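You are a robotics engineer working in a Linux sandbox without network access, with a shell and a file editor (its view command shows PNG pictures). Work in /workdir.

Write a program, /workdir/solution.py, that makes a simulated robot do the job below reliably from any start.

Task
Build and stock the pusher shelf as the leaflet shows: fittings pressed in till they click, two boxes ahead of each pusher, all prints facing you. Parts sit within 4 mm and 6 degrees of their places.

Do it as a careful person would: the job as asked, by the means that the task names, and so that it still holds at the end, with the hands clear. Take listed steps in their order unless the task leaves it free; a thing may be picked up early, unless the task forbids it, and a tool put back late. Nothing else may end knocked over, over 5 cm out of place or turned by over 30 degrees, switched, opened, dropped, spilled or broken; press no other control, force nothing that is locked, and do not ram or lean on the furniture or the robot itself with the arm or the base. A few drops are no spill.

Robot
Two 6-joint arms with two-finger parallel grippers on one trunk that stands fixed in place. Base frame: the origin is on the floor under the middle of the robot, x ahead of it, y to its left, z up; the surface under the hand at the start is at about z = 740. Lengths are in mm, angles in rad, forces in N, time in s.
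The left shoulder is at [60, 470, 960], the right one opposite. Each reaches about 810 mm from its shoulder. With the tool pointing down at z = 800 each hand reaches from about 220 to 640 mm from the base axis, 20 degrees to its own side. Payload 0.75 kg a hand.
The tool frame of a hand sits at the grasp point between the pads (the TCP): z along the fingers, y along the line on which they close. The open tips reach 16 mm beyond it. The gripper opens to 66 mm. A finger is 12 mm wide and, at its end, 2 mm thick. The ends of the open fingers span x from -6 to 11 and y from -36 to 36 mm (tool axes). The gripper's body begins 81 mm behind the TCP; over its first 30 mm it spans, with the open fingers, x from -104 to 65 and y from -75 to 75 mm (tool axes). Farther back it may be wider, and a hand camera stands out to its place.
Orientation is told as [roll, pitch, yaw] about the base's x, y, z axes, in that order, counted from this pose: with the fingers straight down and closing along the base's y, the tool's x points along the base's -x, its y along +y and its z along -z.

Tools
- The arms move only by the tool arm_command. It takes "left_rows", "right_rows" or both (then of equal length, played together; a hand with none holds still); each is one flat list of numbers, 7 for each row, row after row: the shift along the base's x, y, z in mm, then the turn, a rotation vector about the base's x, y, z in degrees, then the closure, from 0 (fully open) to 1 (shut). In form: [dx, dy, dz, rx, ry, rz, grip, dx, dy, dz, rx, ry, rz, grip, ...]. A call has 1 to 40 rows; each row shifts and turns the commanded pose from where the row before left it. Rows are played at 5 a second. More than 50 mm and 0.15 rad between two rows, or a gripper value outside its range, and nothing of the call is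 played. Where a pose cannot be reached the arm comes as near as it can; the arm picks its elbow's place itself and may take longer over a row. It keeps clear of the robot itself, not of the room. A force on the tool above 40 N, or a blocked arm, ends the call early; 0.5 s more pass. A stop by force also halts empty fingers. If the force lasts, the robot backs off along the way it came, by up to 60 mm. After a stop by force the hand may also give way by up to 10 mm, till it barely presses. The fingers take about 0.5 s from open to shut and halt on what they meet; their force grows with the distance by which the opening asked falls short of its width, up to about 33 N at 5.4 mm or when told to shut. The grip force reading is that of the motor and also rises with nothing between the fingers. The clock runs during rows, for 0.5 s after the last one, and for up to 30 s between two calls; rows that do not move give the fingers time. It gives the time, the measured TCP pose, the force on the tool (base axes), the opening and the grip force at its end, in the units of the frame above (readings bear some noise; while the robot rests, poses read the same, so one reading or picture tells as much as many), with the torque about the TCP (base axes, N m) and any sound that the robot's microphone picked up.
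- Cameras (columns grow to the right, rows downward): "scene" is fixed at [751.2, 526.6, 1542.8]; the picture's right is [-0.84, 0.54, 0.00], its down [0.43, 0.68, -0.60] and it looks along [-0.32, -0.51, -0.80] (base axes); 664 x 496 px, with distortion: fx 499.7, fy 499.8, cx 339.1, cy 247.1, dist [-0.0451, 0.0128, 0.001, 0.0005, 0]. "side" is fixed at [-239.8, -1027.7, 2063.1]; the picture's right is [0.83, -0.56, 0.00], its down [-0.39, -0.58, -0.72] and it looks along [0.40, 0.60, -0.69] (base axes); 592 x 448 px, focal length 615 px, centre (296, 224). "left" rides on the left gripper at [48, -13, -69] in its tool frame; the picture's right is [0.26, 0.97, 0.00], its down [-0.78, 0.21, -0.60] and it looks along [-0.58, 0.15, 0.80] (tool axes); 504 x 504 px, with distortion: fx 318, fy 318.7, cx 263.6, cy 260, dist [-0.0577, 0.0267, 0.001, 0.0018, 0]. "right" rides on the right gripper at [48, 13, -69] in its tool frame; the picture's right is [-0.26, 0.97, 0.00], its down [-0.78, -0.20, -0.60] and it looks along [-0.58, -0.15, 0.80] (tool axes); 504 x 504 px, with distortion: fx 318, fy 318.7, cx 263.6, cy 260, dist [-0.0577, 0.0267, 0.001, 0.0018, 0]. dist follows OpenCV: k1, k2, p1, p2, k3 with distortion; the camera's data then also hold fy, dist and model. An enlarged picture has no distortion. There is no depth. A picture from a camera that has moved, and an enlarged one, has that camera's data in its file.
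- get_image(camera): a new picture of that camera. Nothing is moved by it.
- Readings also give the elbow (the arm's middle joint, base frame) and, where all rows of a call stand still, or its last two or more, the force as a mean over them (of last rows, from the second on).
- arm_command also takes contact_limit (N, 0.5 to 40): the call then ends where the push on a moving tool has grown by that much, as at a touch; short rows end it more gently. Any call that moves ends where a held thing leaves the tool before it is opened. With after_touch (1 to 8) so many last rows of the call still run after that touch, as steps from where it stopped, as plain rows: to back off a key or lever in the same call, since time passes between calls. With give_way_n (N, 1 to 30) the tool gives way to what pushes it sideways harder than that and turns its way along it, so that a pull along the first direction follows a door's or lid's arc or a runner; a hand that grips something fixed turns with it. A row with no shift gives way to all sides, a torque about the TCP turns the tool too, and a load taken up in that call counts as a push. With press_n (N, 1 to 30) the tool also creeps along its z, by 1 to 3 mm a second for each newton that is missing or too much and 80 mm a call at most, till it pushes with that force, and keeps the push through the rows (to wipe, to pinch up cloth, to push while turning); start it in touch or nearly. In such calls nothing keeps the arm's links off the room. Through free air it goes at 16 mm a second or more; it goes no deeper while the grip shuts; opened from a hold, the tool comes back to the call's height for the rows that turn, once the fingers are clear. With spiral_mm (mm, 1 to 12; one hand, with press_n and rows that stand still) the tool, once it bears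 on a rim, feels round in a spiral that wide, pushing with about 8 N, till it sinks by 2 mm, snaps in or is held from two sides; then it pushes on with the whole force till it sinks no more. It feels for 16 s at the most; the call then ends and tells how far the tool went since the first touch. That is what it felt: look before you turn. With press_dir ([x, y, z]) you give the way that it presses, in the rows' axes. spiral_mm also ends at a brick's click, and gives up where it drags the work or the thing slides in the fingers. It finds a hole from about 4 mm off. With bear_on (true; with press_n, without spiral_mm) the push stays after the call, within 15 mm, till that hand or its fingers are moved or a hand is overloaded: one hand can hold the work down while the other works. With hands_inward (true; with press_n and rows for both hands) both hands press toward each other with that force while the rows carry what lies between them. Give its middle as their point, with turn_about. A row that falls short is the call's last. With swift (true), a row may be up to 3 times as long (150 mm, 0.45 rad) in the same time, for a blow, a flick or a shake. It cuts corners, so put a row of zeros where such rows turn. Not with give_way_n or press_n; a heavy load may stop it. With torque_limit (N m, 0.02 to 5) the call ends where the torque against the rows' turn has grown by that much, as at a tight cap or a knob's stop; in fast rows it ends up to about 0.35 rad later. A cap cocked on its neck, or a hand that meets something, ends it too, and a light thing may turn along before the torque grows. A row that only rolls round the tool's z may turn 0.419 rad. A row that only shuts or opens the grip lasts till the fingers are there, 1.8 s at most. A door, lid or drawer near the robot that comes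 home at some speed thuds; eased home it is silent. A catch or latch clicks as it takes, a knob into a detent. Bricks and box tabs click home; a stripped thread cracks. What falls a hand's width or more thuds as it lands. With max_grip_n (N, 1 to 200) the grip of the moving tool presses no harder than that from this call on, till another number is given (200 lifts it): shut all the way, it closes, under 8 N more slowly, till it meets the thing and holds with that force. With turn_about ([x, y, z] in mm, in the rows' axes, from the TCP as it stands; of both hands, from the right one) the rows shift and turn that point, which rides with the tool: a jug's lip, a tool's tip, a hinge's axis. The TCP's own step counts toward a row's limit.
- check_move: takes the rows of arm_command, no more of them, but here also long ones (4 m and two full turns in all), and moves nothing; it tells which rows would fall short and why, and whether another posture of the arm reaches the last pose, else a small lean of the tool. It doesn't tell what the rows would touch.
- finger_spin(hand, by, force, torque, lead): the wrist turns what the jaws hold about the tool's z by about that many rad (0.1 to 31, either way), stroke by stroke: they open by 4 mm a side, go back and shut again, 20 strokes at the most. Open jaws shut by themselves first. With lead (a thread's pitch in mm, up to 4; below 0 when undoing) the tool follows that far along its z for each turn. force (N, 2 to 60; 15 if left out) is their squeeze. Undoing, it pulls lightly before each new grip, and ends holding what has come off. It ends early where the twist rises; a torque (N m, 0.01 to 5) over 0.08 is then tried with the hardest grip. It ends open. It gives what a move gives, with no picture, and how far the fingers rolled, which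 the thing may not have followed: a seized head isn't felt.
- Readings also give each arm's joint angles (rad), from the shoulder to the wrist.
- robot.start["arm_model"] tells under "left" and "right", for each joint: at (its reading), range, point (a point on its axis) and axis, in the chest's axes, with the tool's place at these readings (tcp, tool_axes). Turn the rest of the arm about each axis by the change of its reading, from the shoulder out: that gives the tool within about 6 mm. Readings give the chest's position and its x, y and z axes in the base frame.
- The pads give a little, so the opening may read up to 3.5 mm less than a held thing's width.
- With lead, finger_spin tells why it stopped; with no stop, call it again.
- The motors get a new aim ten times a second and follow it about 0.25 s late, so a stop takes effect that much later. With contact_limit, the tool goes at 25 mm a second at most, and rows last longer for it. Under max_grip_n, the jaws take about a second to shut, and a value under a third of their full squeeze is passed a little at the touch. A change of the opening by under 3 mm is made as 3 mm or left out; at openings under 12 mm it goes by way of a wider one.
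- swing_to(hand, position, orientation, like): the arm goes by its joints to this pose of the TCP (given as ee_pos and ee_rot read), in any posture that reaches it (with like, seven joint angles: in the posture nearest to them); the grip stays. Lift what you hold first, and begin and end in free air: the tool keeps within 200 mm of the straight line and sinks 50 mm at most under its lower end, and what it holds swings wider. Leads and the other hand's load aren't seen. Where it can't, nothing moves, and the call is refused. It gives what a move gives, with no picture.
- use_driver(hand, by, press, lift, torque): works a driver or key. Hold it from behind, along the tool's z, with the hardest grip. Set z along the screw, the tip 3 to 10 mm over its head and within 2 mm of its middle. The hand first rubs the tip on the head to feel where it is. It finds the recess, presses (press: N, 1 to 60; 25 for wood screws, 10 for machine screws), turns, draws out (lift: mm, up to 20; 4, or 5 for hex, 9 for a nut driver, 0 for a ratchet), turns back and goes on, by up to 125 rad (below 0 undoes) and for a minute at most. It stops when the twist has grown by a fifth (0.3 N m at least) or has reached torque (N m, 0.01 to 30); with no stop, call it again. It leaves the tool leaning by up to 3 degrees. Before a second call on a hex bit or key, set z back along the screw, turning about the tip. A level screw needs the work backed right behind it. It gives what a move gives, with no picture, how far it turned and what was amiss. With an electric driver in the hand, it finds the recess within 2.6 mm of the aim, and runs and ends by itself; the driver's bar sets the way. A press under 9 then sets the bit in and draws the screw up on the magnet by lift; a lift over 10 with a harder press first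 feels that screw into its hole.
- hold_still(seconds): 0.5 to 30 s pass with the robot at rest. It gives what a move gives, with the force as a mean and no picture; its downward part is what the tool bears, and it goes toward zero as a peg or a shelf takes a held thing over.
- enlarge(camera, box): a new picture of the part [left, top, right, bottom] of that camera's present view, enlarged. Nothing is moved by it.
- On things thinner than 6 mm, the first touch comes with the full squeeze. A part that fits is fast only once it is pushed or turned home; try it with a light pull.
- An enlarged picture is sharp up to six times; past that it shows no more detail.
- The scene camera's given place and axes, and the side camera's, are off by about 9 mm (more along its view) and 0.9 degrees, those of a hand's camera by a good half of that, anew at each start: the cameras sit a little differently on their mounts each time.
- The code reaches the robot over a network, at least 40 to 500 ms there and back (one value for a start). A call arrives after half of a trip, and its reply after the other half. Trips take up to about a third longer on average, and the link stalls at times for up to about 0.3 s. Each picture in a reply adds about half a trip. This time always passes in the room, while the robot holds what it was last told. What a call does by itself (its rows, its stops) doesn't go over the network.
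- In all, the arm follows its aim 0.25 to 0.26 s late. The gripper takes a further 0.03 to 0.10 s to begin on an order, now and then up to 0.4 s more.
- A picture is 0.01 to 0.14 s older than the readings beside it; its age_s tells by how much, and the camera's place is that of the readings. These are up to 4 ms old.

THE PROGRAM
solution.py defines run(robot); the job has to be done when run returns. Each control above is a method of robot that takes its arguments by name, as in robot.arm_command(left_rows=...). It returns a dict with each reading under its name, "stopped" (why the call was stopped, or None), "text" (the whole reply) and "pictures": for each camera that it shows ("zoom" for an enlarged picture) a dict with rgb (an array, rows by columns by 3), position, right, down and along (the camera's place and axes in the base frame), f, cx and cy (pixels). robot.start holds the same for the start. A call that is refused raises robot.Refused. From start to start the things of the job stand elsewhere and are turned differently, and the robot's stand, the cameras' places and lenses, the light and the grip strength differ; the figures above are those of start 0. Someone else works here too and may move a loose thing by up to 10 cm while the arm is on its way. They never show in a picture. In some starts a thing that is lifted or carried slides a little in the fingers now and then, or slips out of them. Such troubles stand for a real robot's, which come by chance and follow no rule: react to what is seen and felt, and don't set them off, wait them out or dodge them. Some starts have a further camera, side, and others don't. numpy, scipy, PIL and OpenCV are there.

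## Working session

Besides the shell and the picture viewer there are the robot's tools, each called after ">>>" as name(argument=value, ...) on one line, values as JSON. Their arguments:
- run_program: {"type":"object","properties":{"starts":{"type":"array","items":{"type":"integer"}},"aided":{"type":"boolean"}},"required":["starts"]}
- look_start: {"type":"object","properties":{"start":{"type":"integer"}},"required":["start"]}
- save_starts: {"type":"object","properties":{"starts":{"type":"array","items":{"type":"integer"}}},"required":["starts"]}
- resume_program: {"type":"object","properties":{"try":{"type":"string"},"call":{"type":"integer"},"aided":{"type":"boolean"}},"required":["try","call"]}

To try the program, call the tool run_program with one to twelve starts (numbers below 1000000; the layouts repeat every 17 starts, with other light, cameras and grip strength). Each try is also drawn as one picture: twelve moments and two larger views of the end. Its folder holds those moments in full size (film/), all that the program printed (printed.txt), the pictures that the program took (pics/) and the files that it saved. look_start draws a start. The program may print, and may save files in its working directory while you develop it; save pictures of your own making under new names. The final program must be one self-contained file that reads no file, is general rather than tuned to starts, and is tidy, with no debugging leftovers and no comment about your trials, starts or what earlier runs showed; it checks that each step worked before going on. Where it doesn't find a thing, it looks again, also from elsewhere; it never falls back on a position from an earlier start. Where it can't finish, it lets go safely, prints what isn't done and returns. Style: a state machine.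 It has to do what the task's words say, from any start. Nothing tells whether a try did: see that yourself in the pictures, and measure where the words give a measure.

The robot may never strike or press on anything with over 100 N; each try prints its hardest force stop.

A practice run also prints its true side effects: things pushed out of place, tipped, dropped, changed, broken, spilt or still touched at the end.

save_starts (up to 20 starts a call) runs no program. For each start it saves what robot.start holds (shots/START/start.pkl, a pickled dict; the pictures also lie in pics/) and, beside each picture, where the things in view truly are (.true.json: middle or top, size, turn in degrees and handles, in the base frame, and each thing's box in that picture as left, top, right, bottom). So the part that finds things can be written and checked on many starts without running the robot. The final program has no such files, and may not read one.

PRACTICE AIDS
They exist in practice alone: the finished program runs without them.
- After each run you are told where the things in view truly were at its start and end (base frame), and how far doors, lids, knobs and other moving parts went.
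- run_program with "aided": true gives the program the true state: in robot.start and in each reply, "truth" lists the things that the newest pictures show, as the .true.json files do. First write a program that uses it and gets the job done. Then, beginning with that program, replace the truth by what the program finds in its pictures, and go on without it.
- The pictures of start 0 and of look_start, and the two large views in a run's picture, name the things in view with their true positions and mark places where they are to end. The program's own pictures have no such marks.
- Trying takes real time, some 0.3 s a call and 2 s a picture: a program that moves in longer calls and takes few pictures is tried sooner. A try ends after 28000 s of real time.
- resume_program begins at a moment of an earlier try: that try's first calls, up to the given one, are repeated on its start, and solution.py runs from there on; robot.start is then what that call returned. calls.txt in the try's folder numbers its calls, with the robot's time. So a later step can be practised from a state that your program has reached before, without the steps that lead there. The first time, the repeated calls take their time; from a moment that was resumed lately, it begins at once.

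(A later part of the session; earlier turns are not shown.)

View /workdir/tmp/a.png

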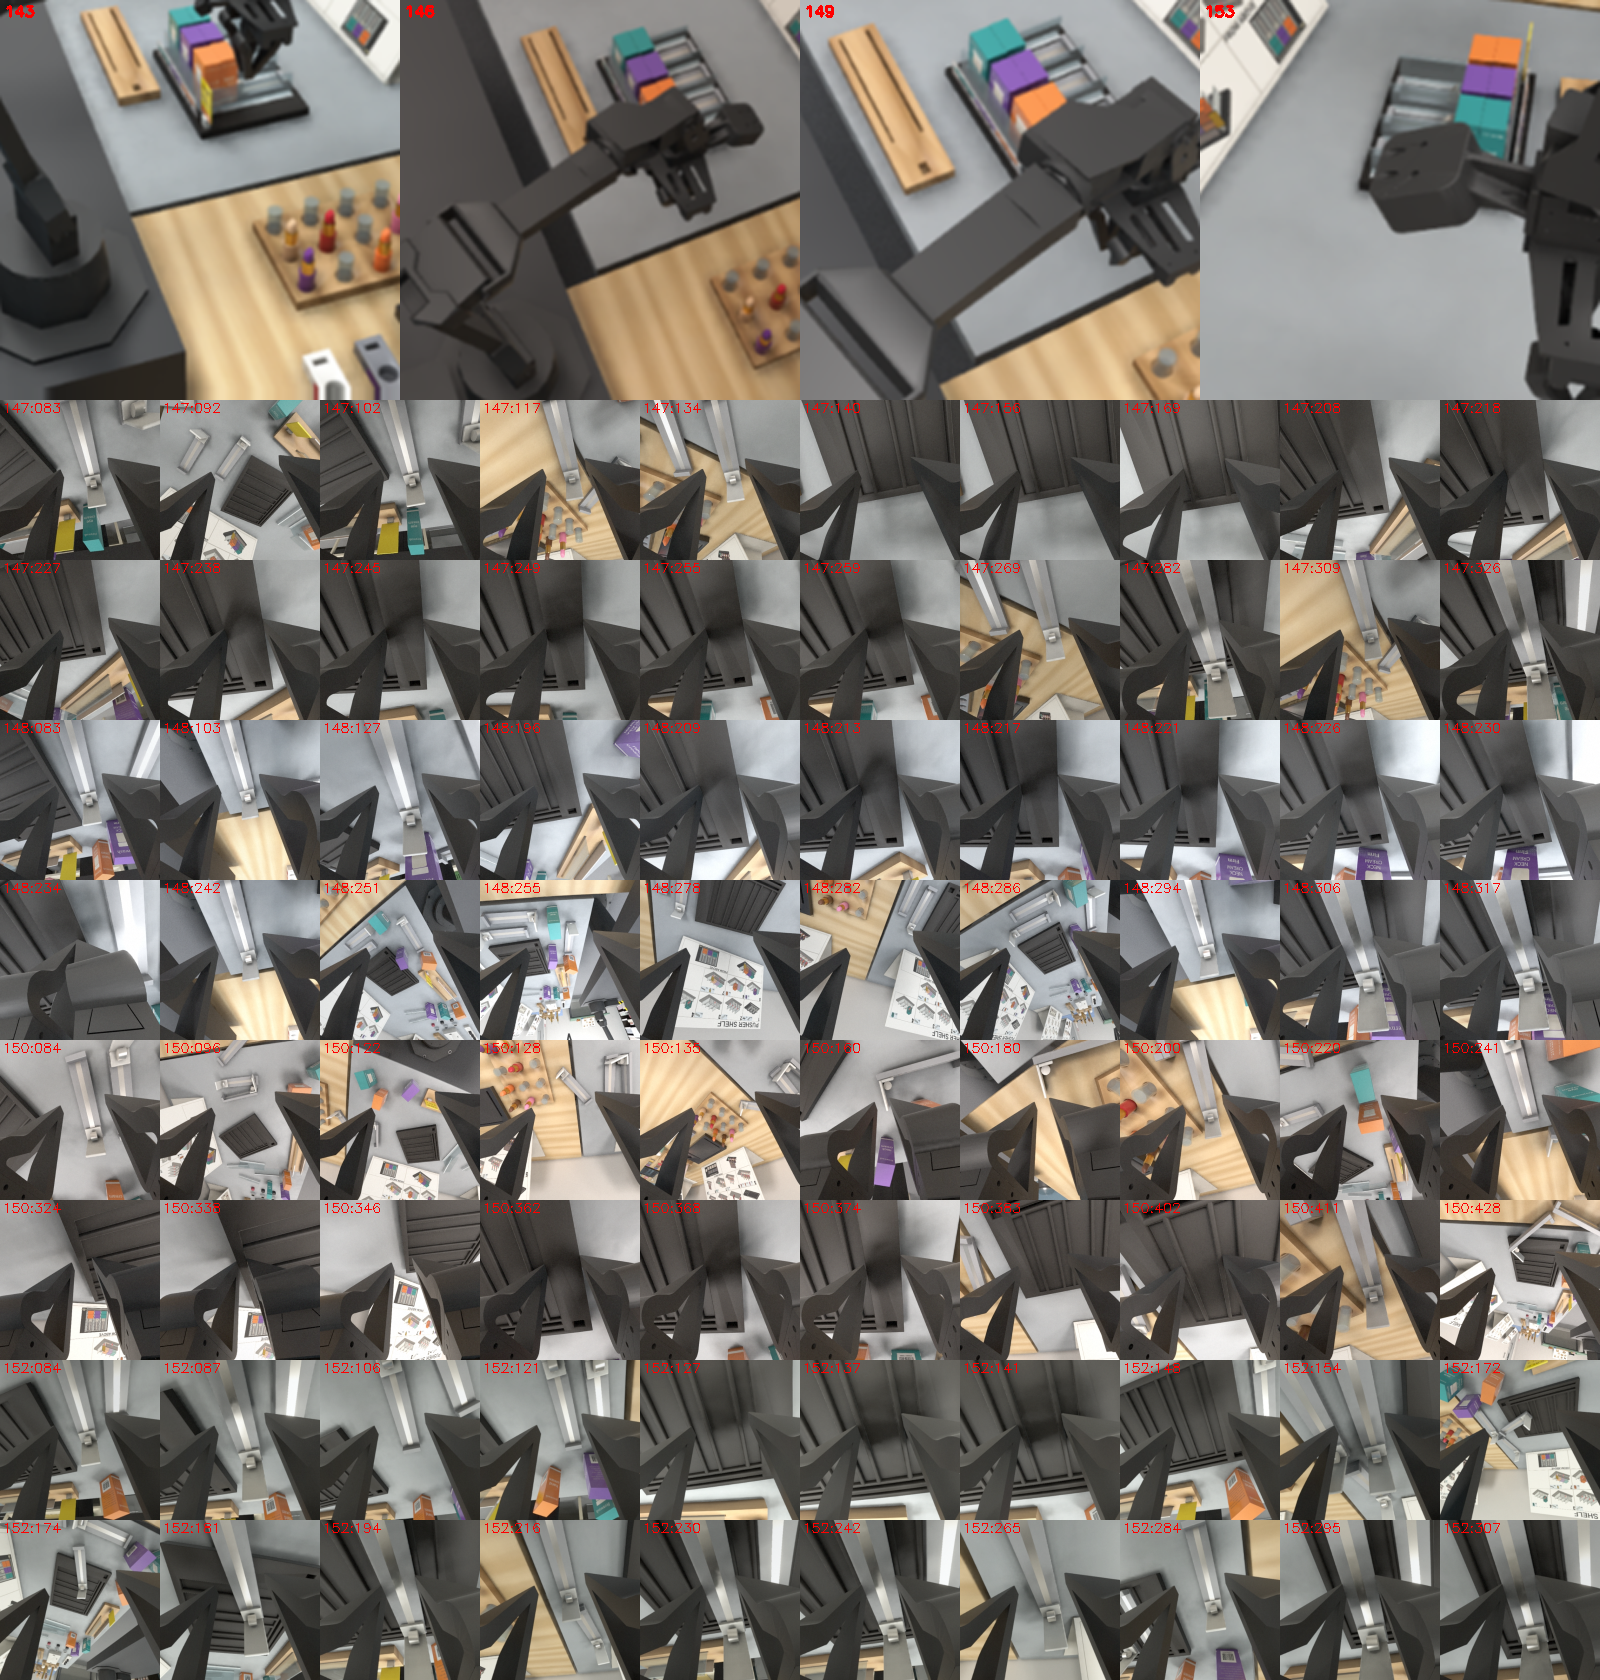

